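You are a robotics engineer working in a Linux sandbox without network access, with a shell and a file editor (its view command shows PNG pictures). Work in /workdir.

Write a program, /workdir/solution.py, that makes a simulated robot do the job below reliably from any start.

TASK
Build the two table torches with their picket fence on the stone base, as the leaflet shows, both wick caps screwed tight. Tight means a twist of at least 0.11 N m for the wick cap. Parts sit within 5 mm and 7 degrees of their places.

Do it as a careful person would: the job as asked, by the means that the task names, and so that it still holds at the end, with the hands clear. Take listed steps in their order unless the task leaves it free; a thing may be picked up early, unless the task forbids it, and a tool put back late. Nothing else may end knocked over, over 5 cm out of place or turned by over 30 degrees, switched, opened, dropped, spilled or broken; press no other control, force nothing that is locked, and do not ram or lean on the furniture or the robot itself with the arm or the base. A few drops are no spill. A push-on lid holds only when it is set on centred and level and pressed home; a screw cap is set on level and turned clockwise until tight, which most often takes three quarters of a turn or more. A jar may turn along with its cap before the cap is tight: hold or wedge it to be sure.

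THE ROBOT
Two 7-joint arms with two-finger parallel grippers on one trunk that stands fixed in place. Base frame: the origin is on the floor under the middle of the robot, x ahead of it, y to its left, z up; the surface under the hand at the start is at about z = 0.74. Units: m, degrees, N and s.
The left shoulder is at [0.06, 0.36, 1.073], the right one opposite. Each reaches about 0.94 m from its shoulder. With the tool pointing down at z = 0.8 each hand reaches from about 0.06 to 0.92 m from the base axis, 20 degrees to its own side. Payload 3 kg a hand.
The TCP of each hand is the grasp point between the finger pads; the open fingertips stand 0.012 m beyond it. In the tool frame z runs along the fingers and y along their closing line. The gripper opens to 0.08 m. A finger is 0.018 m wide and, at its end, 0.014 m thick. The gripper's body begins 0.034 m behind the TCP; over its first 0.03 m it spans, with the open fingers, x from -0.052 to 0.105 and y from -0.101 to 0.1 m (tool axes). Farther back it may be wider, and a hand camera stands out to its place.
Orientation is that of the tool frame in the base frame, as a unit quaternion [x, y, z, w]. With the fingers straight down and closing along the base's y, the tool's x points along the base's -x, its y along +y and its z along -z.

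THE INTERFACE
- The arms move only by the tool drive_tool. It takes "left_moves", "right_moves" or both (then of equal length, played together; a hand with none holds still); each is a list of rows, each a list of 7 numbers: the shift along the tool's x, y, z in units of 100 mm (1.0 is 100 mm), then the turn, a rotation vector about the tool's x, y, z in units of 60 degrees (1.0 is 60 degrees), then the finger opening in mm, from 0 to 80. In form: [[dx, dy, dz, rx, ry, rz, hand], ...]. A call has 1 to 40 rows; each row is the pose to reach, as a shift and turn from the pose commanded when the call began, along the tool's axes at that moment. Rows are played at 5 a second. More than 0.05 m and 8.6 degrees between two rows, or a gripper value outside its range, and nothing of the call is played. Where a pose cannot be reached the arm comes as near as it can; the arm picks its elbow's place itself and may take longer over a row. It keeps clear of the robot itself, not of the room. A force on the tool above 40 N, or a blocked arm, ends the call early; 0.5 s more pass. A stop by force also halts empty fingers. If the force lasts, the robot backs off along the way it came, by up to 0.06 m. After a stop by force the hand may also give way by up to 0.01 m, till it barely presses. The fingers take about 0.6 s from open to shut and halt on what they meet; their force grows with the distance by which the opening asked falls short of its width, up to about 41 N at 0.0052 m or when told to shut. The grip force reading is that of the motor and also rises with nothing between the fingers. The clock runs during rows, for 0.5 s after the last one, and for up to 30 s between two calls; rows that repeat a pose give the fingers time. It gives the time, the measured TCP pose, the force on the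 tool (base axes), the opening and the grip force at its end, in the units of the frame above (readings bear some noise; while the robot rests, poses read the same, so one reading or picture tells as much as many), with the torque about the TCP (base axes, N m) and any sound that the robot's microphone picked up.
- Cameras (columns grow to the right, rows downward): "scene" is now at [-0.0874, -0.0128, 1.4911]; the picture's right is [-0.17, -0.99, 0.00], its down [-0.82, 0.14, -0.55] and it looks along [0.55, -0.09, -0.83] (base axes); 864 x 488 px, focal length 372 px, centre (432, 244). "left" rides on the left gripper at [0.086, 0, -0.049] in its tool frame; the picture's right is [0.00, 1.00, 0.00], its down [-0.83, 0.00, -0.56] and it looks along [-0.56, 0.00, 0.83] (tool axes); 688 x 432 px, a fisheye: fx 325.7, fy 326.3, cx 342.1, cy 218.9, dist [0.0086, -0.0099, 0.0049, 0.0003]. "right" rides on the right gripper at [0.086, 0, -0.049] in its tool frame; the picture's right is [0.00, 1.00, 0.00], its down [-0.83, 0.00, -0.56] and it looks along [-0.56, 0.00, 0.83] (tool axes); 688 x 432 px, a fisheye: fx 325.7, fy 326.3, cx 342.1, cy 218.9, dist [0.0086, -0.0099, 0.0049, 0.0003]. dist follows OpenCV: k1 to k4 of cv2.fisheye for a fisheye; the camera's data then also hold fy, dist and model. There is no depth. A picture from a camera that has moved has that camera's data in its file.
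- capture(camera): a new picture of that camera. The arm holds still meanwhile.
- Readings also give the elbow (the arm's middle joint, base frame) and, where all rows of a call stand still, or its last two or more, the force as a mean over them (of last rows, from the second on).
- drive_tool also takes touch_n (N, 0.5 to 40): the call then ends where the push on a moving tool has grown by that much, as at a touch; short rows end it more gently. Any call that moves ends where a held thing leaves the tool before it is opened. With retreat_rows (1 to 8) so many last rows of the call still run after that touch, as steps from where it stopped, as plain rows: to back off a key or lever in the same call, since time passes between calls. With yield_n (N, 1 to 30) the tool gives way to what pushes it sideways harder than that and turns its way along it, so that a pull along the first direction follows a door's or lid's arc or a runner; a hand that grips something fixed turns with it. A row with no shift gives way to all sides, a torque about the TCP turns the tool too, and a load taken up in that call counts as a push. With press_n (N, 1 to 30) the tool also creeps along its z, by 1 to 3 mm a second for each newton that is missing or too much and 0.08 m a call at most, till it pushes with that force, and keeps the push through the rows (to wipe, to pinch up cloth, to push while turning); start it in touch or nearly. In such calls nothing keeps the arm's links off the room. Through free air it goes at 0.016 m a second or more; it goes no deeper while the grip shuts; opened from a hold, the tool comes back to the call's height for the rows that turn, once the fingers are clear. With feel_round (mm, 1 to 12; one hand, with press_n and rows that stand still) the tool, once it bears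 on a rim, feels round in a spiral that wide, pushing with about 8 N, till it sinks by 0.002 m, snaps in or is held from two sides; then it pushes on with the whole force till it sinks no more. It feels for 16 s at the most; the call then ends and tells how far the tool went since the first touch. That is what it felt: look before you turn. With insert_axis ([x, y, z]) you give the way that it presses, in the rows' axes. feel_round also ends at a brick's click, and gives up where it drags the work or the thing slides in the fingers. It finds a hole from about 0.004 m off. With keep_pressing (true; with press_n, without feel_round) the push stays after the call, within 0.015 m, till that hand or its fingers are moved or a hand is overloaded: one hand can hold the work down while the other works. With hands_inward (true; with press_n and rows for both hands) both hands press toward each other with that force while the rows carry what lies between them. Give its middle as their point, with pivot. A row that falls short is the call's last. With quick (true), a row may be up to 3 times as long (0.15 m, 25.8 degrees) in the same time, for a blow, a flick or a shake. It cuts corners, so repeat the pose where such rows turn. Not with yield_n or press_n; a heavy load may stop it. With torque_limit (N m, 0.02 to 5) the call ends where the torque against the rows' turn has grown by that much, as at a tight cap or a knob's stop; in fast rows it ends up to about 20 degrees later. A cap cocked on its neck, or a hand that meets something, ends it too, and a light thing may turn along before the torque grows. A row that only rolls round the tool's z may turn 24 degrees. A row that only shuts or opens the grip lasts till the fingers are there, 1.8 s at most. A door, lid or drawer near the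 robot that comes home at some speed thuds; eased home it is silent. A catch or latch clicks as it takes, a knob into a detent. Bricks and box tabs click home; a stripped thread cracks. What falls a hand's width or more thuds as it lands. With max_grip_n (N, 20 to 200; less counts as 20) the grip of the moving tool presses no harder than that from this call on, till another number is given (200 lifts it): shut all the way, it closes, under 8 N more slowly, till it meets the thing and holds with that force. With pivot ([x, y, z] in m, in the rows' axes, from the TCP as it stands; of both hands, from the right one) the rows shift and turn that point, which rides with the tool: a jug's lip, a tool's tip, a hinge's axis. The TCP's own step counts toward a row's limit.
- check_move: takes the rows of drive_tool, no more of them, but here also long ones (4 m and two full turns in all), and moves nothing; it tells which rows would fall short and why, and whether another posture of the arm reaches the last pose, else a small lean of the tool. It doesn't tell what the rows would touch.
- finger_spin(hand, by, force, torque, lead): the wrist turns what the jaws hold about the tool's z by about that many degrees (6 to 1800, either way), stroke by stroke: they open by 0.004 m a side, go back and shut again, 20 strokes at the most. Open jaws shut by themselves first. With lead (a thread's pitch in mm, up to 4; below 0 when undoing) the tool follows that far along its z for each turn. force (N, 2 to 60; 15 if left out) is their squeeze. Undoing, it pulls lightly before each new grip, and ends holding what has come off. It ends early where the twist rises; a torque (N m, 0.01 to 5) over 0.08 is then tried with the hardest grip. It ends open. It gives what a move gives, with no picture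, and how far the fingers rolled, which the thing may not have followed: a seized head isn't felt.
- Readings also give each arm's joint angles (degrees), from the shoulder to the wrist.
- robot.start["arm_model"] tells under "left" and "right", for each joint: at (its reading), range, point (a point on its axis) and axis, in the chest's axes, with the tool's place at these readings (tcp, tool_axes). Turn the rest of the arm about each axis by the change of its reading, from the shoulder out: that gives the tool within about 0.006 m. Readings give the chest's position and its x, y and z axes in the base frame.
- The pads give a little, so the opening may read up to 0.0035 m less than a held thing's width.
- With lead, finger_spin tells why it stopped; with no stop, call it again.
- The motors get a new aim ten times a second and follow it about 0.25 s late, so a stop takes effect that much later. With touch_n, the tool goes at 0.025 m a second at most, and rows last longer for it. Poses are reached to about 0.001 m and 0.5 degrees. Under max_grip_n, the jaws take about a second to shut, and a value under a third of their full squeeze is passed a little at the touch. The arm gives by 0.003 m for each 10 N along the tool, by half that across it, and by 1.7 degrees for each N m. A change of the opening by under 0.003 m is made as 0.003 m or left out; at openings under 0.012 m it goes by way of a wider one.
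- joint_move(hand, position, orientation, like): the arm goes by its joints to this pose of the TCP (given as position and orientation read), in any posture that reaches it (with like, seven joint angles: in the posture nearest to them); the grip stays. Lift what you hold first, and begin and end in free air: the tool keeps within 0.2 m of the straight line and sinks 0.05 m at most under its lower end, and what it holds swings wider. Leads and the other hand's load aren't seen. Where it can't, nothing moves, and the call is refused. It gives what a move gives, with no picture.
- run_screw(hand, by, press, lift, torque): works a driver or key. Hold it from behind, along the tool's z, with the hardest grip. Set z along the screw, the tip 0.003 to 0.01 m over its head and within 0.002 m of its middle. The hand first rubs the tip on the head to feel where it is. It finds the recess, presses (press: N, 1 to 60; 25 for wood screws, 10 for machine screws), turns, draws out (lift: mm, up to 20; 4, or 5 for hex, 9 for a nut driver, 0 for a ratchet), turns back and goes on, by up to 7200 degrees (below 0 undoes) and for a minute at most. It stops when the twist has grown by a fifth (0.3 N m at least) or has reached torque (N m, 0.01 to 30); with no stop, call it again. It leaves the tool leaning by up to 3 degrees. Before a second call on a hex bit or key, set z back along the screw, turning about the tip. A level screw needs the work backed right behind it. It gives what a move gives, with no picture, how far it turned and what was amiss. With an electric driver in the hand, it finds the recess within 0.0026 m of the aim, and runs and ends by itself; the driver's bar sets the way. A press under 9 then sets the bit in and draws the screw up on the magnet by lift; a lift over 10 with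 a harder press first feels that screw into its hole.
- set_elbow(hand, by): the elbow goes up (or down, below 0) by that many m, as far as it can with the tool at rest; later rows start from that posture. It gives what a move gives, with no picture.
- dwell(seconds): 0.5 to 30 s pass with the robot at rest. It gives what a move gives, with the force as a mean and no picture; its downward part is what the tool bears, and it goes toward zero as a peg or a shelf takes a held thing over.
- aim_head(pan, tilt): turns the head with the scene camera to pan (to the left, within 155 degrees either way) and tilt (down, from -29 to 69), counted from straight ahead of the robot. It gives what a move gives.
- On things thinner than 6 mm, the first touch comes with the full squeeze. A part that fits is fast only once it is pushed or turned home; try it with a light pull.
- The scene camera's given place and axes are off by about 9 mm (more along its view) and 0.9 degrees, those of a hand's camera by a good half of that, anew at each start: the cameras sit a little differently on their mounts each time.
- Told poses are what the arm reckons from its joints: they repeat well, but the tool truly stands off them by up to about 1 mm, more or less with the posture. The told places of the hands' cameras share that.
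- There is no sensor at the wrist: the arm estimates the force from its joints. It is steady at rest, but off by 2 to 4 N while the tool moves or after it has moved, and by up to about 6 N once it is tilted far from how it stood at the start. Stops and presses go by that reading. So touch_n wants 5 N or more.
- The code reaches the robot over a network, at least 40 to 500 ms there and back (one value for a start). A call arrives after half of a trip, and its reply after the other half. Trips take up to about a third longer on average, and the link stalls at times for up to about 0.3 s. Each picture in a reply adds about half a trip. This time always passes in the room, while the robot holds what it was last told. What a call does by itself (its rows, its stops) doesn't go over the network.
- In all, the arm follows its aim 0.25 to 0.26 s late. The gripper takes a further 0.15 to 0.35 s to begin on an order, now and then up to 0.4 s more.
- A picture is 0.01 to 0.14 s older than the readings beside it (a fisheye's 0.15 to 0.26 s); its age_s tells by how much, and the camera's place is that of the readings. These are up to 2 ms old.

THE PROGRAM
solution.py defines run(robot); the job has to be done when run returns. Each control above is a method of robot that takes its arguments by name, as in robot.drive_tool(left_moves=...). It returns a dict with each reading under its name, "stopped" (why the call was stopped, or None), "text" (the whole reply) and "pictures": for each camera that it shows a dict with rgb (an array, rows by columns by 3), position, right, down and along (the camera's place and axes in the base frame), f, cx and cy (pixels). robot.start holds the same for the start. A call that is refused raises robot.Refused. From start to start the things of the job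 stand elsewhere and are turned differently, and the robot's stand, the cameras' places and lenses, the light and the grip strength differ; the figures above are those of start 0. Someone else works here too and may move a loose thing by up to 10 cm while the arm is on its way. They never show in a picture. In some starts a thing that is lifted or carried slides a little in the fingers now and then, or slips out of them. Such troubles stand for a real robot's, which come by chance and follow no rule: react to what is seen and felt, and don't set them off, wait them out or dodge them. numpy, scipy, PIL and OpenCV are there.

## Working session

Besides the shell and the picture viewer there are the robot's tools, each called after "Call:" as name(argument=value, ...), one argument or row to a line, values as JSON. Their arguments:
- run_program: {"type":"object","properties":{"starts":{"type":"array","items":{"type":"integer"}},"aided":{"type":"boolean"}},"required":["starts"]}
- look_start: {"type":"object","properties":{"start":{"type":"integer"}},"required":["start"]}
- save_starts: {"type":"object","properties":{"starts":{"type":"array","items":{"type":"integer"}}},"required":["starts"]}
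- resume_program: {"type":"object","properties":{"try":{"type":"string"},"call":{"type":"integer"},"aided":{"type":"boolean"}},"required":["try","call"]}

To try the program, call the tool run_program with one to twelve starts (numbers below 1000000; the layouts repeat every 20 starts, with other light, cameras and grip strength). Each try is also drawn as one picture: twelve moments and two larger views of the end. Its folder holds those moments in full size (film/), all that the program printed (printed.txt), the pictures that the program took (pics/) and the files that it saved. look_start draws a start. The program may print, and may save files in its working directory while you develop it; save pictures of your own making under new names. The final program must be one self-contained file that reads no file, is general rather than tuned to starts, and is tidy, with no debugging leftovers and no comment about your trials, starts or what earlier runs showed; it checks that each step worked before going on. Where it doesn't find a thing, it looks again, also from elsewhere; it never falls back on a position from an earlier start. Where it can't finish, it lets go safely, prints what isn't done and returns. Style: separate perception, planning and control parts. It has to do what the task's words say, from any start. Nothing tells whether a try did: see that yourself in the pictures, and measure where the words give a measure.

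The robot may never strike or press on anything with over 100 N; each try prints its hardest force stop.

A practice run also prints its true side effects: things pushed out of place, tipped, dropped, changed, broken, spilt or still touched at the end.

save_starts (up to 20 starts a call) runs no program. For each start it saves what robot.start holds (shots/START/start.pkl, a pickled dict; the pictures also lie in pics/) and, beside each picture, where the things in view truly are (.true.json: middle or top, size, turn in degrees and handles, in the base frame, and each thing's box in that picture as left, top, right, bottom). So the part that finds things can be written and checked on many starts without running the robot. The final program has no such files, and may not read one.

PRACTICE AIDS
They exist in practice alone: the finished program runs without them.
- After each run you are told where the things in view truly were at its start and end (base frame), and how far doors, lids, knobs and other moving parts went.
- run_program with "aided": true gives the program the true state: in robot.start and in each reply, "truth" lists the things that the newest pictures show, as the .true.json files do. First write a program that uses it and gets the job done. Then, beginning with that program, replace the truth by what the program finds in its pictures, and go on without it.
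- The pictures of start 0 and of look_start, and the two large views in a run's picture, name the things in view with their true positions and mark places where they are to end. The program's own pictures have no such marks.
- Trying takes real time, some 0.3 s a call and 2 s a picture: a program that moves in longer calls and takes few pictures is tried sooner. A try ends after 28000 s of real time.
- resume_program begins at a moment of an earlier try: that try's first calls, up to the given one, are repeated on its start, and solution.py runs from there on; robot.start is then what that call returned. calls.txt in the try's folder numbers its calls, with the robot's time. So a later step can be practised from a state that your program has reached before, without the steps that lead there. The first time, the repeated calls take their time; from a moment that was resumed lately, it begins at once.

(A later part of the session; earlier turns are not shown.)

```bash
cd /workdir; cat src/60* src/65*
```

```text
# ======================================================================== planning

DOWN = np.diag([-1.0, 1.0, -1.0])
STEP, TURN = 0.047, 8.2
JOINT_MARGIN = 8


@dataclass(frozen=True, eq=False)
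class Stance:
    """A pose of the tool. The camera looks toward yaw, and pitch tips the fingers that way."""
    place: np.ndarray
    yaw: float = 0.0
    pitch: float = 0.0

    @cached_property
    def frame(self):
        frame = placed(self.place, self.yaw)
        frame[:3, :3] = frame[:3, :3] @ Rotation.from_euler("y", -self.pitch, degrees=True).as_matrix() @ DOWN
        return frame

    @staticmethod
    def of(frame, near):
        """The stance of a tool's frame, with its yaw counted to lie near the given one."""
        yaw = near + wrapped(np.degrees(np.arctan2(-frame[0, 1], frame[1, 1])) - near)
        ahead, _, up = placed((0, 0, 0), -yaw)[:3, :3] @ frame[:3, 2]
        return Stance(frame[:3, 3].copy(), yaw, np.degrees(np.arctan2(ahead, -up)))

    def at(self, height):
        return replace(self, place=np.r_[self.place[:2], height])

    def raised(self, rise):
        return self.at(self.place[2] + rise)


def glide(start, end, step=STEP, turn=TURN):
    """Frames on the straight way from one frame to another, without the first."""
    shift = end[:3, 3] - start[:3, 3]
    twist = Rotation.from_matrix(start[:3, :3].T @ end[:3, :3]).as_rotvec()
    count = int(np.ceil(max(length(shift) / step, np.degrees(length(twist)) / turn, 1e-6)))
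    shares = np.arange(1, count + 1)[:, None] / count
    frames = np.tile(start, (count, 1, 1))
    frames[:, :3, 3] += shares * shift
    frames[:, :3, :3] = start[:3, :3] @ Rotation.from_rotvec(shares * twist).as_matrix()
    return list(frames)


def route(stances, start=None, step=STEP):
    """Frames on the way through the stances, turning the way their yaws count."""
    frames = [stances[0].frame if start is None else start]
    for a, b in zip(stances, stances[1:]):
        legs = max(1, int(np.ceil(abs(b.yaw - a.yaw) / 90)))
        for share in np.arange(1, legs + 1) / legs:
            mix = [x + share * (y - x) for x, y in ((a.place, b.place), (a.yaw, b.yaw), (a.pitch, b.pitch))]
            frames += glide(frames[-1], Stance(*mix).frame, step)
    return frames[1:]


def hand_boxes(opening, fingers=True):
    """The hand as boxes in the tool's frame: pairs of a frame and half sizes."""
    spans = [((-0.033, 0.033), (-0.102, 0.102), (-0.130, -0.034)),
             ((-0.052, 0.000), (-0.018, 0.018), (-0.105, -0.034)),
             ((-0.046, 0.046), (-0.085, 0.085), (-0.160, -0.100)),
             ((0.000, 0.110), (-0.023, 0.023), (-0.115, -0.063))]
    for side in (-1, 1) if fingers else ():
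        inner = side * opening / 2
        spans += [((-0.009, 0.009), (inner, inner + side * 0.016), (-0.012, 0.0135)),
                  ((-0.011, 0.011), (inner, inner + side * 0.028), (-0.036, -0.012))]
    camera = nudge(np.array([0.0925, 0, -0.0585, 0, np.radians(-34), 0]))
    return [(placed(np.mean(span, axis=1)), np.ptp(span, axis=1) / 2) for span in spans] + [
        (camera, np.array([0.022, 0.022, 0.012]))]


class Kinematics:
    """One arm's joints, and how they follow the tool: by the least change at each step."""

    def __init__(self, start, hand):
        model = start["arm_model"][hand]
        chest, origin = np.array(start["chest axes"]).T, np.array(start["chest position"])
        self.rest, self.range = np.array(model["at"]), np.array(model["range"])
        self.points = np.array(model["point"]) @ chest.T + origin
        self.axes = np.array(model["axis"]) @ chest.T
        self.axes /= length(self.axes)[:, None]
        self.crosses = np.cross(np.eye(3), self.axes[:, None])
        self.tool = placed(chest @ model["tcp"] + origin)
        self.tool[:3, :3] = Rotation.from_matrix(chest @ np.array(model["tool_axes"]).T).as_matrix()

    def forward(self, joints):
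        """The tool's frame, and a point and the axis of each joint."""
        angles = np.radians(joints - self.rest)[:, None, None]
        turns = np.eye(3) + np.sin(angles) * self.crosses + (1 - np.cos(angles)) * self.crosses @ self.crosses
        links = np.tile(np.eye(4), (7, 1, 1))
        links[:, :3, :3] = turns
        links[:, :3, 3] = self.points - np.einsum("nij,nj->ni", turns, self.points)
        for i in range(1, 7):
            links[i] = links[i - 1] @ links[i]
        points = np.einsum("nij,nj->ni", links[:, :3, :3], self.points) + links[:, :3, 3]
        return links[6] @ self.tool, points, np.einsum("nij,nj->ni", links[:, :3, :3], self.axes)

    def follow(self, joints, frames):
        """The joints at each of the frames, or None where the arm would not get there."""
        postures, (low, high) = [], self.range.T
        for frame in frames:
            free = np.ones((7, 1))
            for _ in range(5):
                tool, points, axes = self.forward(joints)
                turn = frame[:3, :3] @ tool[:3, :3].T
                miss = np.r_[frame[:3, 3] - tool[:3, 3], (turn - turn.T)[[2, 0, 1], [1, 2, 0]] / 2]
                if length(miss) < 0.002:
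                    break
                rates = free * np.c_[np.cross(axes, tool[:3, 3] - points), axes]
                joints = joints + np.degrees(rates @ np.linalg.solve(rates.T @ rates + 1e-5 * np.eye(6), miss))
                if not low[6] <= joints[6] <= high[6]:
                    joints[6], free[6] = np.clip(joints[6], low[6], high[6]), 0
            if length(miss) >= 0.002 or self.room(joints)[:6].min() < JOINT_MARGIN or joints[3] < 45:
                return None
            postures.append(joints)
        return postures

    def room(self, joints):
        return np.minimum(joints - self.range[:, 0], self.range[:, 1] - joints)

    def reaches(self, frame):
        """A quick test that the pose is not too far from the shoulder."""
        along = frame[:3, 2]
        flange = frame[:3, 3] - 0.207 * along - self.points[0]
        return np.hypot(flange @ along, length(np.cross(flange, along)) - 0.088) < 0.71

    def body(self, joints):
        """The tool's frame, and the arm from the elbow to the flange as balls (x, y, z, radius)."""
        tool, points, axes = self.forward(joints)
        elbow, wrist = points[3], points[4]
        balls = [np.r_[elbow + share * (wrist - elbow), radius]
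                 for share, radius in ((0.3, 0.08), (0.55, 0.085), (0.8, 0.08), (1, 0.06))]
        for side in (-1, 1):
            balls += [np.r_[elbow + side * 0.06 * axes[3], 0.06], np.r_[wrist + side * 0.08 * axes[5], 0.05]]
        balls += [np.r_[apply(tool, (0, 0, -back)), 0.048] for back in (0.17, 0.21, 0.25)]
        return tool, np.array(balls)


class Obstacles:
    """What the robot keeps clear of: balls (x, y, z, radius), the table and the walls at its sides."""

    def __init__(self, balls, sides):
        self.balls, self.sides = balls[np.argsort(-balls[:, 2] - balls[:, 3])], sides
        self.tops = self.balls[:, 2] + self.balls[:, 3]

    def from_hand(self, frame, boxes):
        near = self.balls[length(self.balls[:, :3] - frame[:3, 3]) - self.balls[:, 3] < 0.21]
        gaps = [0.1]
        for box, half in boxes:
            box = frame @ box
            extent = np.abs(box[:3, :3]) @ half
            gaps += [box[1, 3] - extent[1] - self.sides[0], self.sides[1] - box[1, 3] - extent[1],
                     (box[2, 3] - extent[2] - TABLE) * (1 if half[0] > 0.02 else 5)]
            if len(near):
                outside = np.abs((near[:, :3] - box[:3, 3]) @ box[:3, :3]) - half
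                gaps.append((length(np.maximum(outside, 0)) - near[:, 3]).min())
        return min(gaps)

    def from_arm(self, balls):
        lowest = (balls[:, 2] - balls[:, 3]).min()
        high = self.balls[:np.count_nonzero(self.tops > lowest - 0.03)]
        return min((balls[:, 1] - balls[:, 3] - self.sides[0]).min(), (self.sides[1] - balls[:, 1] - balls[:, 3]).min(),
                   (cdist(balls[:, :3], high[:, :3]) - balls[:, 3:] - high[:, 3]).min(initial=lowest - TABLE))
SIDES = {"left": 1, "right": -1}
TRAVEL_Z = 1.055
HOVER = 0.085
TIGHTEST_GAP = 0.003
PITCHES = (0, 12, -12, 24, -24)
# The holding hand takes the canister by its fingertips just over the basket, and slopes up a little,
# so that the fingers on the cap pass over its fingers and in front of its body.
HOLD_Z, HOLD_PITCH, HOLD_SHORT, HOLD_WAY = TABLE + 0.225, 94, 0.007, 0.065
SCREW_Z, STROKE = TABLE + 0.2495, 180
# Bearings at which a level hand can take a canister, each with a posture of the arm near it.
FROM_SIDE, FROM_FRONT = (20, 10, -10, 135, 100, 85, -150), (60, 42, -30, 95, -143, 43, -185)
HOLDS = ((90, FROM_SIDE), (75, FROM_SIDE), (12, FROM_FRONT), (4, FROM_FRONT))
# Where the left hand looks from: x and y from the stone, z, yaw and pitch. The right hand mirrors it.
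STATIONS = ((0, 0.35, 1.08, 0, -20), (-0.03, 0.35, 1.06, -70, 0), (-0.03, 0.10, 0.99, -80, 0),
            (-0.07, 0.04, 0.97, 0, 0), (-0.03, 0.04, 1.03, 55, 0))
MORE_STATIONS = ((-0.03, 0.30, 1.06, 35, 0), (-0.06, 0.20, 1.06, 0, 10), (0, 0.20, 1.08, -110, 0), (0, 0.12, 1.08, 0, -20))


def park_stance(hand, stone):
    return Stance(np.array([min(stone[0] + 0.02, 0.55), stone[1] + 0.35 * SIDES[hand], 1.08]))


def survey_stances(hand, middle, stations, lowest):
    side = SIDES[hand]
    return [Stance(np.array([np.clip(middle[0] + x, 0.42, 0.66), middle[1] + side * y, max(z, lowest)]), side * yaw, pitch)
            for x, y, z, yaw, pitch in stations]


def gap_cost(gap):
    return np.inf if gap < TIGHTEST_GAP else 4 * max(0.0, 1 - gap / 0.025) ** 2


@dataclass
class Transfer:
    """How one hand takes a thing to its goal; the lists are the stances of the ways through the air."""
    hand: str
    goal: np.ndarray
    grasp: Stance
    release: Stance
    to_grasp: list
    to_release: list
    to_park: list
    cost: float


@dataclass
class Screwing:
    """How one hand holds a canister, lying level, while the other turns its cap from above."""
    holder: str
    postures: list
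    high: Stance
    ready: Stance
    hold: Stance
    turner: str
    grip: Stance


class Planner:
    """Chooses hands, grips and ways, by playing them through on the arms' kinematics."""

    def __init__(self, arms, world):
        self.world = world
        self.kinematics = {hand: arm.kinematics for hand, arm in arms.items()}
        self.park = {hand: arm.park for hand, arm in arms.items()}
        self.parked = {hand: arm.parked for hand, arm in arms.items()}

    def obstacles(self, hand, things):
        other = opposite(hand)
        gripper = [np.r_[self.park[other].place + (0, y, 0.07), 0.05] for y in (-0.06, 0, 0.06)]
        balls = [self.world.room, self.kinematics[other].body(self.parked[other])[1], gripper]
        return Obstacles(np.concatenate(balls + [thing.balls() for thing in things]), self.world.sides)

    def play(self, hand, joints, stances, obstacles, boxes):
        """The cost of going through the stances, and the joints at their end."""
        postures = self.kinematics[hand].follow(joints, route(stances))
        return (np.inf, None) if postures is None else (self.cost(hand, postures, obstacles, boxes), postures[-1])

    def cost(self, hand, postures, obstacles, boxes):
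        kinematics, gap = self.kinematics[hand], np.inf
        for joints in postures:
            tool, balls = kinematics.body(joints)
            gap = min(gap, obstacles.from_arm(balls), obstacles.from_hand(tool, boxes))
        return gap_cost(gap) + max(0.0, 1 - kinematics.room(np.array(postures))[:, 6].min() / JOINT_MARGIN)

    def fly(self, hand, joints, start, ends, obstacles, boxes):
        """The better way from a stance to those in ends: straight, or round by the robot's side."""
        nearest = min(start.place[0], ends[0].place[0], self.world.stone.place[0] - 0.05)
        detour = [replace(stance, place=np.r_[nearest, stance.place[1:]]) for stance in (start, ends[0])]
        best = (np.inf, None, None)
        for extra, via in ((0.0, []), (0.2, detour)):
            if best[0] > extra:
                cost, reached = self.play(hand, joints, [start, *via, *ends], obstacles, boxes)
                best = min(best, (cost + extra, reached, [*via, ends[0]]), key=lambda way: way[0])
        return best

    def stances(self, hand, place, yaws, pitch, obstacles, boxes):
        """The stances with these yaws in which the hand can be at the place, each with its cost."""
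        for yaw in yaws:
            stance = Stance(place, yaw, pitch)
            if -120 < -SIDES[hand] * yaw < 230 and self.kinematics[hand].reaches(stance.at(TRAVEL_Z).frame):
                cost = gap_cost(min(obstacles.from_hand(stance.raised(rise).frame, boxes) for rise in (0, 0.04)))
                if cost < np.inf:
                    yield cost + abs(yaw) / 400, stance

    def transfer(self, thing, goal, others, tip=0.0):
        """The best way to take the thing to the goal frame past the other things, or None.

        With tip, the hand pitches back by that much on the way, so that a fallen thing's foot comes down.
        """
        kind, around = thing.kind, range(-225, 226, 15)
        open_hand, body = hand_boxes(kind.opening + 0.004), hand_boxes(0, fingers=False)
        obstacles = {hand: self.obstacles(hand, others) for hand in SIDES}
        across = np.arange(-810, 631, 360 if tip else 180)
        first_yaws = around if kind.round else yaw_of(thing.frame) + across
        last_yaws = around if kind.round or tip else yaw_of(goal) + across
        options = []
        for hand, pitch in product(SIDES, PITCHES):
            basic = (abs(pitch) + abs(pitch - tip)) / 40 + length(thing.place - self.park[hand].place)
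            grasps = list(self.stances(hand, apply(thing.frame, kind.grip), first_yaws, pitch, obstacles[hand], open_hand))
            releases = list(self.stances(hand, apply(goal, kind.grip), last_yaws if grasps else (), pitch - tip,
                                         obstacles[hand], body))
            for (first, grasp), (second, release) in product(grasps, releases):
                turn = release.yaw - grasp.yaw
                if kind.round or tip or abs(wrapped(turn - yaw_of(goal) + yaw_of(thing.frame))) < 1:
                    rest = basic + abs(turn) / 800
                    options.append((first + second + rest, rest, hand, grasp, release))
        best, approaches, failures = None, {}, Counter()
        for least, rest, hand, grasp, release in sorted(options, key=lambda option: option[0]):
            if best and least >= best.cost - 0.1:
                break
            if grasp not in approaches:
                approaches[grasp] = self.fly(hand, self.parked[hand], self.park[hand],
                                             self.dip(grasp), obstacles[hand], open_hand)
            first, joints, to_grasp = approaches[grasp]
            cost = rest + first + (abs(grasp.yaw) + abs(release.yaw)) / 400
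            if cost >= (best.cost if best else np.inf) or failures[release] > 1:
                continue
            second, joints, to_release = self.fly(hand, joints, to_grasp[-1], self.dip(release), obstacles[hand], body)
            if second < np.inf:
                third, _, to_park = self.fly(hand, joints, to_release[-1], [self.park[hand]], obstacles[hand], open_hand)
                cost += second + third
            failures[release] += 1
            if second < np.inf and cost < (best.cost if best else np.inf):
                best = Transfer(hand, goal, grasp, release, to_grasp, to_release, to_park, cost)
        return best

    def spots(self, thing, others):
        """Free spots on the table, the best first."""
        table = self.world.table[::23]
        table = table[np.abs(table - self.world.middle)[:, 1] < 0.42]
        gaps = np.minimum(self.world.apart(table, others), KDTree(self.world.room[:, :2]).query(table)[0])
        merit = np.minimum(gaps, 0.09) + 0.3 * np.minimum(self.world.apart(table, [self.world.stone]), 0.14)
        merit -= 0.1 * length(table - thing.place[:2])
        for _ in range(6):
            spot = table[merit.argmax()]
            merit[length(table - spot) < 0.06] = -np.inf
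            yield np.r_[spot, TABLE]

    def is_free(self, thing, others):
        balls = thing.balls()
        room = self.world.room[self.world.room[:, 2] < TABLE + 0.1]
        return min(self.world.apart(balls, others).min(), cdist(balls[::5, :2], room[:, :2]).min(initial=1)) > 0.02

    def aside(self, thing, others):
        """A way to take the thing to a free spot, or None."""
        for spot in self.spots(thing, others):
            goal = placed(spot, yaw_of(thing.frame))
            if length(spot - thing.place) > 0.05 and self.is_free(Thing(thing.kind, goal), others):
                if plan := self.transfer(thing, goal, others):
                    return plan
        return None

    def stand_up(self, thing, others, spots=None):
        """A way to stand a fallen thing on a free spot, or None."""
        kind = thing.kind
        for spot in spots or self.spots(thing, others):
            if plan := self.transfer(thing, placed(spot + (kind.seat - kind.grip[2]) * UP), others, kind.tip):
                return plan
        return None

    def lay_ready(self, thing, others):
        """A way to lay a fallen thing where and how it can be stood up, or None."""
        for spot, yaw in product(self.spots(thing, others), range(0, 360, 45)):
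            there = Thing(thing.kind, placed(spot, yaw))
            if self.is_free(there, others) and (plan := self.transfer(thing, there.frame, others)):
                if self.stand_up(there, others, [spot]):
                    return plan
        return None

    @staticmethod
    def dip(stance):
        above = stance.at(TRAVEL_Z)
        return [above, stance.raised(0.03), stance, above]

    def screwing(self, place, others):
        """The best way to hold the canister at this place and turn its cap, or None."""
        best, least, body = None, np.inf, hand_boxes(0, fingers=False)
        for holder, (bearing, like) in product(SIDES, HOLDS):
            turner, yaw = opposite(holder), -SIDES[holder] * bearing
            kinematics, obstacles = self.kinematics[holder], self.obstacles(holder, others)
            ahead = placed((0, 0, 0), yaw)[:3, 0]
            hold, ready = (Stance(np.r_[place[:2], HOLD_Z] - short * ahead, yaw, HOLD_PITCH)
                           for short in (HOLD_SHORT, HOLD_SHORT + HOLD_WAY))
            high = ready.raised(0.16)
            postures = kinematics.follow(np.array(like, float), glide(kinematics.forward(like)[0], high.frame))
            if postures is None:
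                continue
            swing = np.linspace(self.parked[holder], postures[-1], 25)
            grip = Stance(np.r_[place[:2], SCREW_Z], -SIDES[turner] * 30)
            stroke = replace(grip, yaw=grip.yaw - SIDES[turner] * STROKE)
            cost = (abs(bearing - 90) / 30 + self.cost(holder, swing, obstacles, body)
                    + self.play(holder, swing[-1], [high, ready, hold], obstacles, body)[0]
                    + self.play(turner, self.parked[turner], [self.park[turner], grip.raised(0.045), grip, stroke],
                                self.obstacles(turner, others), body)[0])
            if cost < least:
                best, least = Screwing(holder, list(swing[::8]), high, ready, hold, turner, grip), cost
        return best


def opposite(hand):
    return "left" if hand == "right" else "right"
```

```bash
cd /workdir; cat src/70* src/80*
```

```text
# ======================================================================== control

TOUCH = 6
FULL_GRIP = 200
PARKED_LIKE = np.array([-25.0, -15, 25, 135, 5, 60, 0])


class Arm:
    """Moves one arm, and takes pictures with its camera."""

    def __init__(self, robot, hand):
        self.robot, self.hand, self.reading = robot, hand, robot.start
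        self.kinematics = Kinematics(robot.start, hand)
        self.opening, self.mount = self.width, None
        self.park, self.parked = None, None

    @property
    def frame(self):
        frame = placed(self.reading[f"{self.hand}_position"])
        frame[:3, :3] = Rotation.from_quat(self.reading[f"{self.hand}_orientation"]).as_matrix()
        return frame

    @property
    def joints(self):
        return np.array(self.reading[f"{self.hand}_joint angles"])

    @property
    def width(self):
        return self.reading[f"{self.hand}_width"]

    @property
    def stance(self):
        joints = self.joints
        return Stance.of(self.frame, SIDES[self.hand] * (joints[6] - joints[0] - joints[2]))

    def call(self, control, **arguments):
        """Gives an order to the robot; tells why it was stopped, or None."""
        try:
            self.reading = getattr(self.robot, control)(**arguments)
        except self.robot.Refused as refusal:
            raise Trouble(f"the robot refused {control}: {refusal}") from refusal
        return self.reading["stopped"]

    def row(self, frame):
        step = np.linalg.inv(self.frame) @ frame
        turn = Rotation.from_matrix(step[:3, :3]).as_rotvec(degrees=True)
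        return [*(10 * step[:3, 3]).tolist(), *(turn / 60).tolist(), min(80.0, 1000 * self.opening)]

    def drive(self, frames, **options):
        """Takes the tool through the frames and lets it settle; tells why it was stopped, or None."""
        frames = [*frames, frames[-1], frames[-1]]
        while frames:
            frames[:1], rows = glide(self.frame, frames[0]), []
            while frames and len(rows) < 40 and (not rows or length(rows[-1][3:6]) < 2.5):
                last = frames.pop(0)
                rows.append(self.row(last))
            stopped = self.call("drive_tool", **{f"{self.hand}_moves": rows}, **options)
            if stopped:
                return stopped
            if len(glide(self.frame, last, 0.008, 4)) > 1:
                raise Trouble(f"the {self.hand} arm fell short")
        return None

    def move(self, frames, **options):
        stopped = self.drive(frames, **options)
        if stopped:
            raise Trouble(stopped)

    def fly(self, *stances):
        self.move(route([self.stance, *stances], self.frame))

    def slide(self, frame, step=0.015):
        self.move(glide(self.frame, frame, step, 4))

    def lift(self, rise, step=0.015):
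        self.slide(placed(rise * UP) @ self.frame, step)

    def feel(self, *legs):
        """Goes gently along legs, each a frame and a step; tells whether it ended at a touch."""
        frames = [self.frame]
        for frame, step in legs:
            frames += glide(frames[-1], frame, step, 1)
        stopped = self.drive(frames[1:], touch_n=TOUCH)
        if stopped and "as much as was asked" not in stopped:
            raise Trouble(stopped)
        return bool(stopped)

    def set_fingers(self, opening, force=FULL_GRIP):
        self.opening = opening
        self.move([self.frame], max_grip_n=force)

    @property
    def loaded(self):
        return self.opening == 0 and self.width > 0.0018

    def grasp(self, kind):
        """Shuts the fingers on a part of this kind."""
        self.set_fingers(0)
        if not self.loaded or abs(self.width - kind.width) > 0.005:
            raise Trouble(f"the fingers did not close on the {kind.name}")

    def swing(self, postures):
        """Goes through the postures by the joints."""
        for joints in postures:
            frame = self.kinematics.forward(joints)[0]
            stopped = self.call("joint_move", hand=self.hand, position=frame[:3, 3].tolist(), like=joints.tolist(),
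                                orientation=Rotation.from_matrix(frame[:3, :3]).as_quat().tolist())
            if stopped:
                raise Trouble(stopped)

    def set_park(self, stance):
        self.park = stance
        way = glide(self.kinematics.forward(PARKED_LIKE)[0], stance.frame)
        self.parked = self.kinematics.follow(PARKED_LIKE, way)[-1]

    def go_park(self, *via):
        """Goes out of the way, into a posture that keeps the elbow off the wall."""
        self.fly(*via, self.park)
        if np.abs(self.joints - self.parked).max() > 7:
            self.swing([self.parked])

    def look(self):
        picture = self.robot.capture(camera=self.hand)["pictures"][self.hand]
        view = View(picture, self.frame, [(fingers_shape(round(self.width, 3)), self.frame)])
        if self.mount is not None:
            view.correct(self.mount)
        return view

    def screw(self):
        """Turns a cap down by a stroke; tells whether the twist rose as at a tight cap."""
        self.call("finger_spin", hand=self.hand, by=STROKE, force=20, torque=0.15, lead=2.5)
        self.opening = self.width
        return "twist at the wrist rose" in self.reading["text"]


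def look_ahead(robot, head=None):
    """A view of the scene camera, with the head first turned to a pan and tilt if they are given."""
    if head:
        robot.aim_head(pan=head[0], tilt=head[1])
    return View(robot.capture(camera="scene")["pictures"]["scene"])


# ======================================================================== the job

ATTEMPTS = 4
LIFT_STEP, CARRY_STEP = 0.007, 0.03
HOLD_OPENING, TURN_OPENING, MOST_STROKES = 0.058, 0.043, 10
# A last short turn with a grip so light that the fingers slide on the cap before its thread is strained.
SNUG_GRIP, SNUG_TURN = 20, 18
# At this height the fingertips pass over a cap that is screwed down, and meet one that is not.
GAUGE_Z = TABLE + CAP_TIGHT + 0.0305
# Where a part is aimed, from the place that the pictures give, when it keeps catching on the rim.
AIMS = ((0, 0), (0, 0), (0.0015, 0), (-0.0015, 0), (0, 0.0015), (0, -0.0015))


@dataclass
class Load:
    """A thing in a hand: its frame from the tool, the stance in which it was picked, and the plan for it."""
    arm: Arm
    thing: Thing
    grip: np.ndarray
    origin: Stance
    plan: Transfer

    @property
    def foot(self):
        """The height of its lowest point over the table."""
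        return apply(self.arm.frame @ self.grip, self.thing.shape.corners)[:, 2].min() - TABLE

    def measure(self, views):
        """Corrects the grip by the views; tells whether they show the thing in the fingers."""
        fit = locate(self.thing.shape, self.grip, views, HELD, in_hand=True)
        if fit.support >= LEAST_SUPPORT:
            self.grip = fit.frame
        return fit.support >= LEAST_SUPPORT

    def tool(self, frame, height):
        """The tool's frame that has the thing upright over a frame, with its foot at a height over the table."""
        yaw = yaw_of(self.arm.frame @ self.grip if self.thing.kind.round else frame)
        return placed([*frame[:2, 3], TABLE + height], yaw) @ np.linalg.inv(self.grip)


class Job:
    def __init__(self, robot):
        self.robot, self.world = robot, World()
        self.arms = {hand: Arm(robot, hand) for hand in SIDES}
        self.scenes = [View(robot.start["pictures"]["scene"])]
        self.planner, self.load = None, None

    def steps(self):
        """The leaflet's steps in their order, each a name and an action."""
        steps = []
        for kind in PARTS:
            for torch, y in TORCHES.items() if kind.round else [("picket", 0)]:
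                steps.append((f"fit the {torch} {kind.name}", partial(self.fit, kind, y)))
                if kind is CAP:
                    steps.append((f"tighten the {torch} cap", partial(self.tighten, y)))
        return steps

    def work(self):
        """Does the steps, each again after trouble, and gives the names of those that are not done."""
        steps, failures, surveyed = self.steps(), 0, False
        while steps and failures < ATTEMPTS:
            try:
                if not surveyed:
                    self.clear_hands()
                    self.survey()
                    self.make_room()
                    surveyed = True
                steps[0][1]()
                steps, failures = steps[1:], 0
            except Trouble as trouble:
                print(f"Trying to {steps[0][0]}: {trouble}.")
                failures, surveyed = failures + 1, False
        with suppress(Trouble):
            self.clear_hands()
        return [name for name, _ in steps]

    # ---------------------------------------------------------------- looking round

    def get_ready(self):
        """Finds the stone with the head's camera and parks the hands on both sides of it."""
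        world = self.world
        for head in ((0, 55), (20, 50), (-20, 50), (0, 40), None):
            if world.spot_stone(self.scenes[-1:]):
                break
            if head is None:
                raise Trouble("the stone is not to be seen")
            self.scenes.append(look_ahead(self.robot, head))
        world.measure(world.stone, self.scenes[-1:], SPOTTED_STONE)
        world.middle = world.stone.place[:2].copy()
        for hand, arm in self.arms.items():
            arm.set_park(park_stance(hand, world.middle))
        self.planner = Planner(self.arms, world)
        for arm in self.arms.values():
            arm.go_park()
        self.scenes.append(look_ahead(self.robot))

    def tour(self, arm, stations):
        views = []
        for stance in survey_stances(arm.hand, self.world.middle, stations, TRAVEL_Z if self.world.built else 0):
            arm.fly(stance)
            views.append(arm.look())
        arm.go_park()
        return views

    def survey(self):
        """Looks over the whole table with both hands, and from more sides if a part is not found."""
        world = self.world
        if self.planner is None:
            self.get_ready()
        world.loose = []
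        tours = {arm: self.tour(arm, STATIONS) for arm in self.arms.values()}
        views = sum(tours.values(), [])
        for arm in tours:
            if arm.mount is None and world.spot_stone(views):
                arm.mount = world.calibrate(tours[arm])
        if not world.find_stone(views):
            raise Trouble("the stone is not to be seen")
        world.find_parts(views)
        if any(map(world.missing, PARTS)):
            more = [view for arm in tours for view in self.tour(arm, MORE_STATIONS)]
            views += more
            world.find_parts(views)
        world.map_room(views, self.scenes)

    def make_room(self):
        """Sets aside the parts that the torches would put out of the hands' way."""
        world = self.world
        for thing in [thing for thing in world.loose if thing.kind not in (CANE, FENCE)]:
            if world.apart(thing.place[None], [world.stone])[0] > 0.12:
                continue
            if thing.kind.upright:
                self.set_aside(thing)
                continue
            earlier = list(PARTS)[:list(PARTS).index(thing.kind)]
            torches = [Thing(kind, world.seat(kind, y)) for kind in earlier
                       for y in (TORCHES.values() if kind.round else [0])]
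            then = torches + [other for other in world.others(thing) if other.kind not in earlier]
            y = np.copysign(HOLE_Y, thing.place[1] - world.stone.place[1])
            plan = self.planner.transfer(thing, world.seat(thing.kind, y), then)
            if plan is None or plan.cost > 3:
                self.set_aside(thing)

    # ---------------------------------------------------------------- moving parts

    def fit(self, kind, y):
        """Takes a part of this kind and puts it on its seat at y along the stone."""
        world = self.world
        if (kind, y) in world.built:
            return
        things = [thing for thing in world.loose if thing.kind is kind] or [self.stand_up(kind)]
        plans = [(self.planner.transfer(thing, world.seat(kind, y), world.others(thing)), thing) for thing in things]
        plans = [(plan, thing) for plan, thing in plans if plan]
        if not plans:
            raise self.clear_round(things[0])
        plan, thing = min(plans, key=lambda pair: pair[0].cost)
        self.pick(thing, plan)
        self.insert(y)
        load = self.let_go()
        self.check_seat(load, y)
        world.built[kind, y] = thing
        self.withdraw(plan)

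    def pick(self, thing, plan):
        """Takes the thing and carries it to over its goal."""
        arm, kind, grasp = self.arms[plan.hand], thing.kind, plan.grasp
        arm.opening = kind.opening
        arm.fly(*plan.to_grasp, grasp.at(max(grasp.place[2] + HOVER, TABLE + 0.12)))
        for step in (0.005, 0.002):
            if not self.world.measure(thing, [arm.look()], STANDING):
                raise Trouble(f"the {kind.name} is no longer where it was")
            turn = 0 if kind.round else wrapped(2 * (yaw_of(thing.frame) + 90 - grasp.yaw)) / 2
            grasp = replace(grasp, place=apply(thing.frame, kind.grip), yaw=grasp.yaw + turn)
            if arm.feel((grasp.at(arm.frame[2, 3]).frame, step), (grasp.frame, step)):
                raise Trouble(f"the hand met something on its way to the {kind.name}")
        self.world.loose.remove(thing)
        self.take(arm, thing, grasp, plan)
        arm.move(route([arm.stance, *plan.to_release], arm.frame, CARRY_STEP))

    def take(self, arm, thing, origin, plan):
        """Shuts the fingers on the thing between them and lifts it gently."""
        arm.grasp(thing.kind)
        grip = np.linalg.inv(arm.frame) @ thing.frame
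        grip[1, 3] -= apply(grip, thing.kind.grip)[1]
        self.load = Load(arm, thing, grip, origin, plan)
        arm.lift(TRAVEL_Z - arm.frame[2, 3], LIFT_STEP)

    def sight(self, y):
        """Looks at the held part and its seat from two places; gives the frame where it goes in."""
        world, load = self.world, self.load
        arm, kind = load.arm, load.thing.kind
        for _ in range(2):
            above = load.tool(world.mouth(kind, y), kind.entry + 0.025)
            views = []
            for frame in (self.sidestep(arm, above, 0.04 if kind.round else 0.07), above):
                arm.slide(frame, 0.025)
                views.append(arm.look())
            if not arm.loaded or not load.measure(views):
                raise Trouble(f"the {kind.name} is not seen in the fingers")
            for view in views:
                view.hiders.append((kind.shape, view.tool @ load.grip))
            before = world.stone.place.copy()
            if not world.find_stone(views):
                raise Trouble("the stone is no longer where it was")
            if length(world.stone.place - before) < 0.01:
                break
            arm.fly(arm.stance.at(TRAVEL_Z))
        if not all(world.measure(bearer, views, BUILT) for bearer in world.bearers(kind, y)):
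            raise Trouble(f"the seat for the {kind.name} is not seen clearly")
        return world.mouth(kind, y)

    def insert(self, y):
        """Lowers the held part until it rests on its seat."""
        load = self.load
        arm, kind = load.arm, load.thing.kind
        for aim in AIMS:
            mouth = placed([*aim, 0]) @ self.sight(y)
            arm.slide(load.tool(mouth, kind.entry + 0.006))
            inside, near = max(kind.entry - 0.006, kind.seat), min(kind.entry - 0.006, kind.seat + 0.006)
            arm.feel((load.tool(mouth, inside), 0.0015), (load.tool(mouth, max(near, kind.seat)), 0.005),
                     (load.tool(mouth, kind.seat - 0.004), 0.0015))
            if load.foot < kind.seat + min(0.006, (kind.entry - kind.seat) / 2):
                return
            arm.lift(kind.entry + 0.025 - load.foot, 0.006)
        raise Trouble(f"the {kind.name} does not go onto its seat")

    def let_go(self):
        """Opens the fingers and lifts them off the thing."""
        load, self.load = self.load, None
        load.thing.frame = load.arm.frame @ load.grip
        load.arm.set_fingers(load.thing.kind.opening)
        load.arm.lift(0.045, 0.008)
        return load

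    def check_seat(self, load, y):
        """Looks whether a part sits in its place, and takes it off again if it sits badly."""
        arm, thing, seat = load.arm, load.thing, self.world.seat(load.thing.kind, y)
        above, views = arm.frame, []
        for frame in (None, self.sidestep(arm, placed(0.02 * UP) @ above, 0.04)):
            if frame is not None:
                arm.slide(frame, 0.025)
            views.append(arm.look())
            thing.frame = placed([*(above @ load.grip)[:2, 3], seat[2, 3]], yaw_of(thing.frame))
            seen = self.world.measure(thing, views, PLACED)
            if seen and self.world.sits(thing, y):
                return
        if not seen:
            raise Trouble(f"the {thing.kind.name} is not seen on its seat")
        grasp = replace(arm.stance, place=apply(thing.frame, thing.kind.grip))
        arm.slide(grasp.raised(0.045).frame)
        arm.feel((grasp.frame, 0.003))
        self.take(arm, thing, load.origin, load.plan)
        raise Trouble(f"the {thing.kind.name} sat badly")

    @staticmethod
    def sidestep(arm, frame, by):
        """A frame beside the given one, toward the shoulder, for a second view."""
        side = frame[:3, 1]
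        return placed(by * side * np.sign(side @ (arm.kinematics.points[0] - frame[:3, 3]))) @ frame

    def withdraw(self, plan):
        arm = self.arms[plan.hand]
        arm.go_park(arm.stance.at(TRAVEL_Z), *plan.to_park[:-1])

    def set_down(self, stance):
        """Lowers the held thing to the table, where the hand has this stance, and lets go."""
        arm = self.load.arm
        arm.slide(stance.raised(0.04).frame, 0.02)
        arm.feel((stance.raised(0.012).frame, 0.004), (stance.raised(-0.002).frame, 0.0015))
        self.let_go()

    def relocate(self, thing, plan):
        """Moves a thing to another spot on the table."""
        self.pick(thing, plan)
        self.set_down(plan.release)
        if plan.release.pitch == plan.grasp.pitch:
            thing.frame = plan.goal
        else:
            thing.kind, thing.frame = thing.kind.upright, placed([*plan.goal[:2, 3], TABLE])
        self.world.loose.append(thing)
        self.withdraw(plan)

    def set_aside(self, thing):
        """Moves a thing to a free spot; tells whether there was a way."""
        plan = self.planner.aside(thing, self.world.others(thing))
        if plan:
            self.relocate(thing, plan)
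        return plan is not None

    def clear_round(self, thing):
        """Sets aside a part that is near a thing the hands cannot get at; gives the trouble to report."""
        near = [other for other in self.world.loose if other is not thing and other.kind is not CANE]
        near.sort(key=lambda other: length(other.place - thing.place))
        any(map(self.set_aside, [*near[:2], thing]))
        return Trouble(f"there was no clear way for the {thing.kind.name}")

    def stand_up(self, kind):
        """Stands a fallen part of this kind on its foot, if need be after laying it where the hands can do that."""
        for thing in [thing for thing in self.world.loose if thing.kind.upright is kind]:
            for _ in range(2):
                others = self.world.others(thing)
                if plan := self.planner.stand_up(thing, others) or self.planner.lay_ready(thing, others):
                    self.relocate(thing, plan)
                if thing.kind is kind:
                    return thing
                if plan is None:
                    raise self.clear_round(thing)
        raise Trouble(f"no upright {kind.name} is to be seen")

    def clear_hands(self):
        """Puts back what is held, and parks the hands."""
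        load = self.load
        if load and load.arm.loaded:
            load.arm.fly(load.arm.stance.at(TRAVEL_Z), *load.plan.to_release[-2::-1], load.origin.at(TRAVEL_Z))
            self.set_down(load.origin)
        self.load = None
        for arm in self.arms.values():
            if arm.park and length(arm.frame[:3, 3] - arm.park.place) > 0.01:
                arm.set_fingers(max(arm.opening, arm.width + 0.02 * (arm.opening == 0)))
                arm.go_park(arm.stance.at(max(TRAVEL_Z, arm.frame[2, 3])))

    # ---------------------------------------------------------------- screwing

    def tighten(self, y):
        """Holds a canister with one hand and screws its cap tight with the other."""
        world = self.world
        canister, cap = world.built[CANISTER, y], world.built[CAP, y]
        plan = self.planner.screwing(world.seat(CANISTER, y)[:3, 3], world.others())
        if plan is None:
            raise Trouble("there is no clear way to hold the canister")
        holder, turner = self.arms[plan.holder], self.arms[plan.turner]
        holder.set_fingers(HOLD_OPENING)
        holder.swing(plan.postures[1:])
        try:
            self.hold(holder, plan, apply(canister.frame, (HOLD_Z - canister.place[2]) * UP))
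            canister.frame = world.seat(CANISTER, y)
            cap.frame = placed([*canister.place[:2], cap.place[2]])
            self.turn(turner, cap, plan.grip)
        finally:
            turner.go_park(turner.stance.at(max(TRAVEL_Z, turner.frame[2, 3])))
            holder.set_fingers(HOLD_OPENING)
            holder.slide(plan.ready.frame, 0.01)
            holder.slide(plan.high.frame, 0.03)
            holder.swing(plan.postures[-2::-1])

    @staticmethod
    def hold(arm, plan, axis):
        """Takes the canister, whose axis is at the given point, and holds its torch upright."""
        lean = placed([*(axis - plan.grip.place)[:2], 0])
        arm.slide(lean @ plan.ready.frame, 0.03)
        if arm.feel((lean @ plan.hold.frame, 0.005)):
            raise Trouble("the hand met something on its way to the canister")
        arm.grasp(CANISTER)
        arm.slide(plan.hold.frame, 0.002)

    def turn(self, arm, cap, grip):
        """Screws the cap down till it is tight, and feels whether it has come all the way down."""
        arm.opening = TURN_OPENING
        arm.fly(grip.raised(0.05))
        if not self.world.measure(cap, [arm.look()], PLACED):
            raise Trouble("the cap is not seen clearly")
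        grip = replace(grip, place=np.r_[cap.place[:2], SCREW_Z])
        if arm.feel((grip.raised(0.045).frame, 0.005), (grip.frame, 0.005)):
            raise Trouble("the hand met something on its way to the cap")
        for _ in range(MOST_STROKES):
            tight = arm.screw()
            arm.opening = TURN_OPENING
            arm.fly(replace(grip, place=np.r_[arm.frame[:2, 3], SCREW_Z]))
            if tight:
                break
        else:
            raise Trouble("the cap does not get tight")
        arm.set_fingers(0, force=SNUG_GRIP)
        if abs(arm.width - CAP.width) > 0.003:
            raise Trouble("the fingers did not close on the cap")
        arm.move(glide(arm.frame, arm.frame @ placed((0, 0, 0), SNUG_TURN), turn=3))
        arm.set_fingers(TURN_OPENING)
        arm.slide(arm.stance.at(GAUGE_Z).frame, 0.004)
        arm.set_fingers(CAP.width - 0.008)
        down = arm.width < CAP.width - 0.005
        arm.set_fingers(TURN_OPENING)
        if not down:
            raise Trouble("the cap is not screwed down")
        cap.frame = placed([*arm.frame[:2, 3], TABLE + CAP_TIGHT])


def run(robot):
    undone = Job(robot).work()
    print("Not done: " + ", ".join(undone) + "." if undone else "Both torches are built and their caps are tight.")
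```

```bash
cd /workdir; ls runs; ls dev; cat build.sh
```

```text
002_start18
003_start0
004_start0
005_start3
006_start3
007_start3
008_start10
009_start10
010_start10
011_start10
012_start10
013_start0
013_start11
013_start17
013_start18
013_start4
013_start5
013_start7
013_start9
014_start10
015_start10
016_start10
016_start18
016_start3
017_start0
017_start10
017_start18
017_start3
017_start4
017_start5
018_start0
018_start20
018_start3
018_start40
019_start10
019_start27
019_start3
019_start4
020_start100
020_start101
020_start104
020_start105
020_start109
020_start112
020_start117
020_start118
base.py
dimfit.py
dims.py
exp.py
geo.py
held.py
kin.py
lg.sh
lib.py
lr.sh
replay.py
room.py
sheet.py
show.py
sl.py
sub.py
t_cal.py
t_cls.py
t_col.py
t_dbg.py
t_edge.py
t_f.py
t_find.py
t_lay.py
t_plan.py
t_pred.py
t_rect.py
t_room.py
t_search.py
t_surv.py
t_tint.py
t_up.py
t_up2.py
t_x.py
trace.py
v1.py
v2.py
v3.py
v4.py
v5.py
x_slip.py
x_top.py
#!/bin/bash
cd /workdir; if [ "$1" = final ]; then cat src/*.py > solution.py; else cat src/*.py dev/trace.py "$@" > solution.py; fi; python3 -m py_compile solution.py && wc -l solution.py
```

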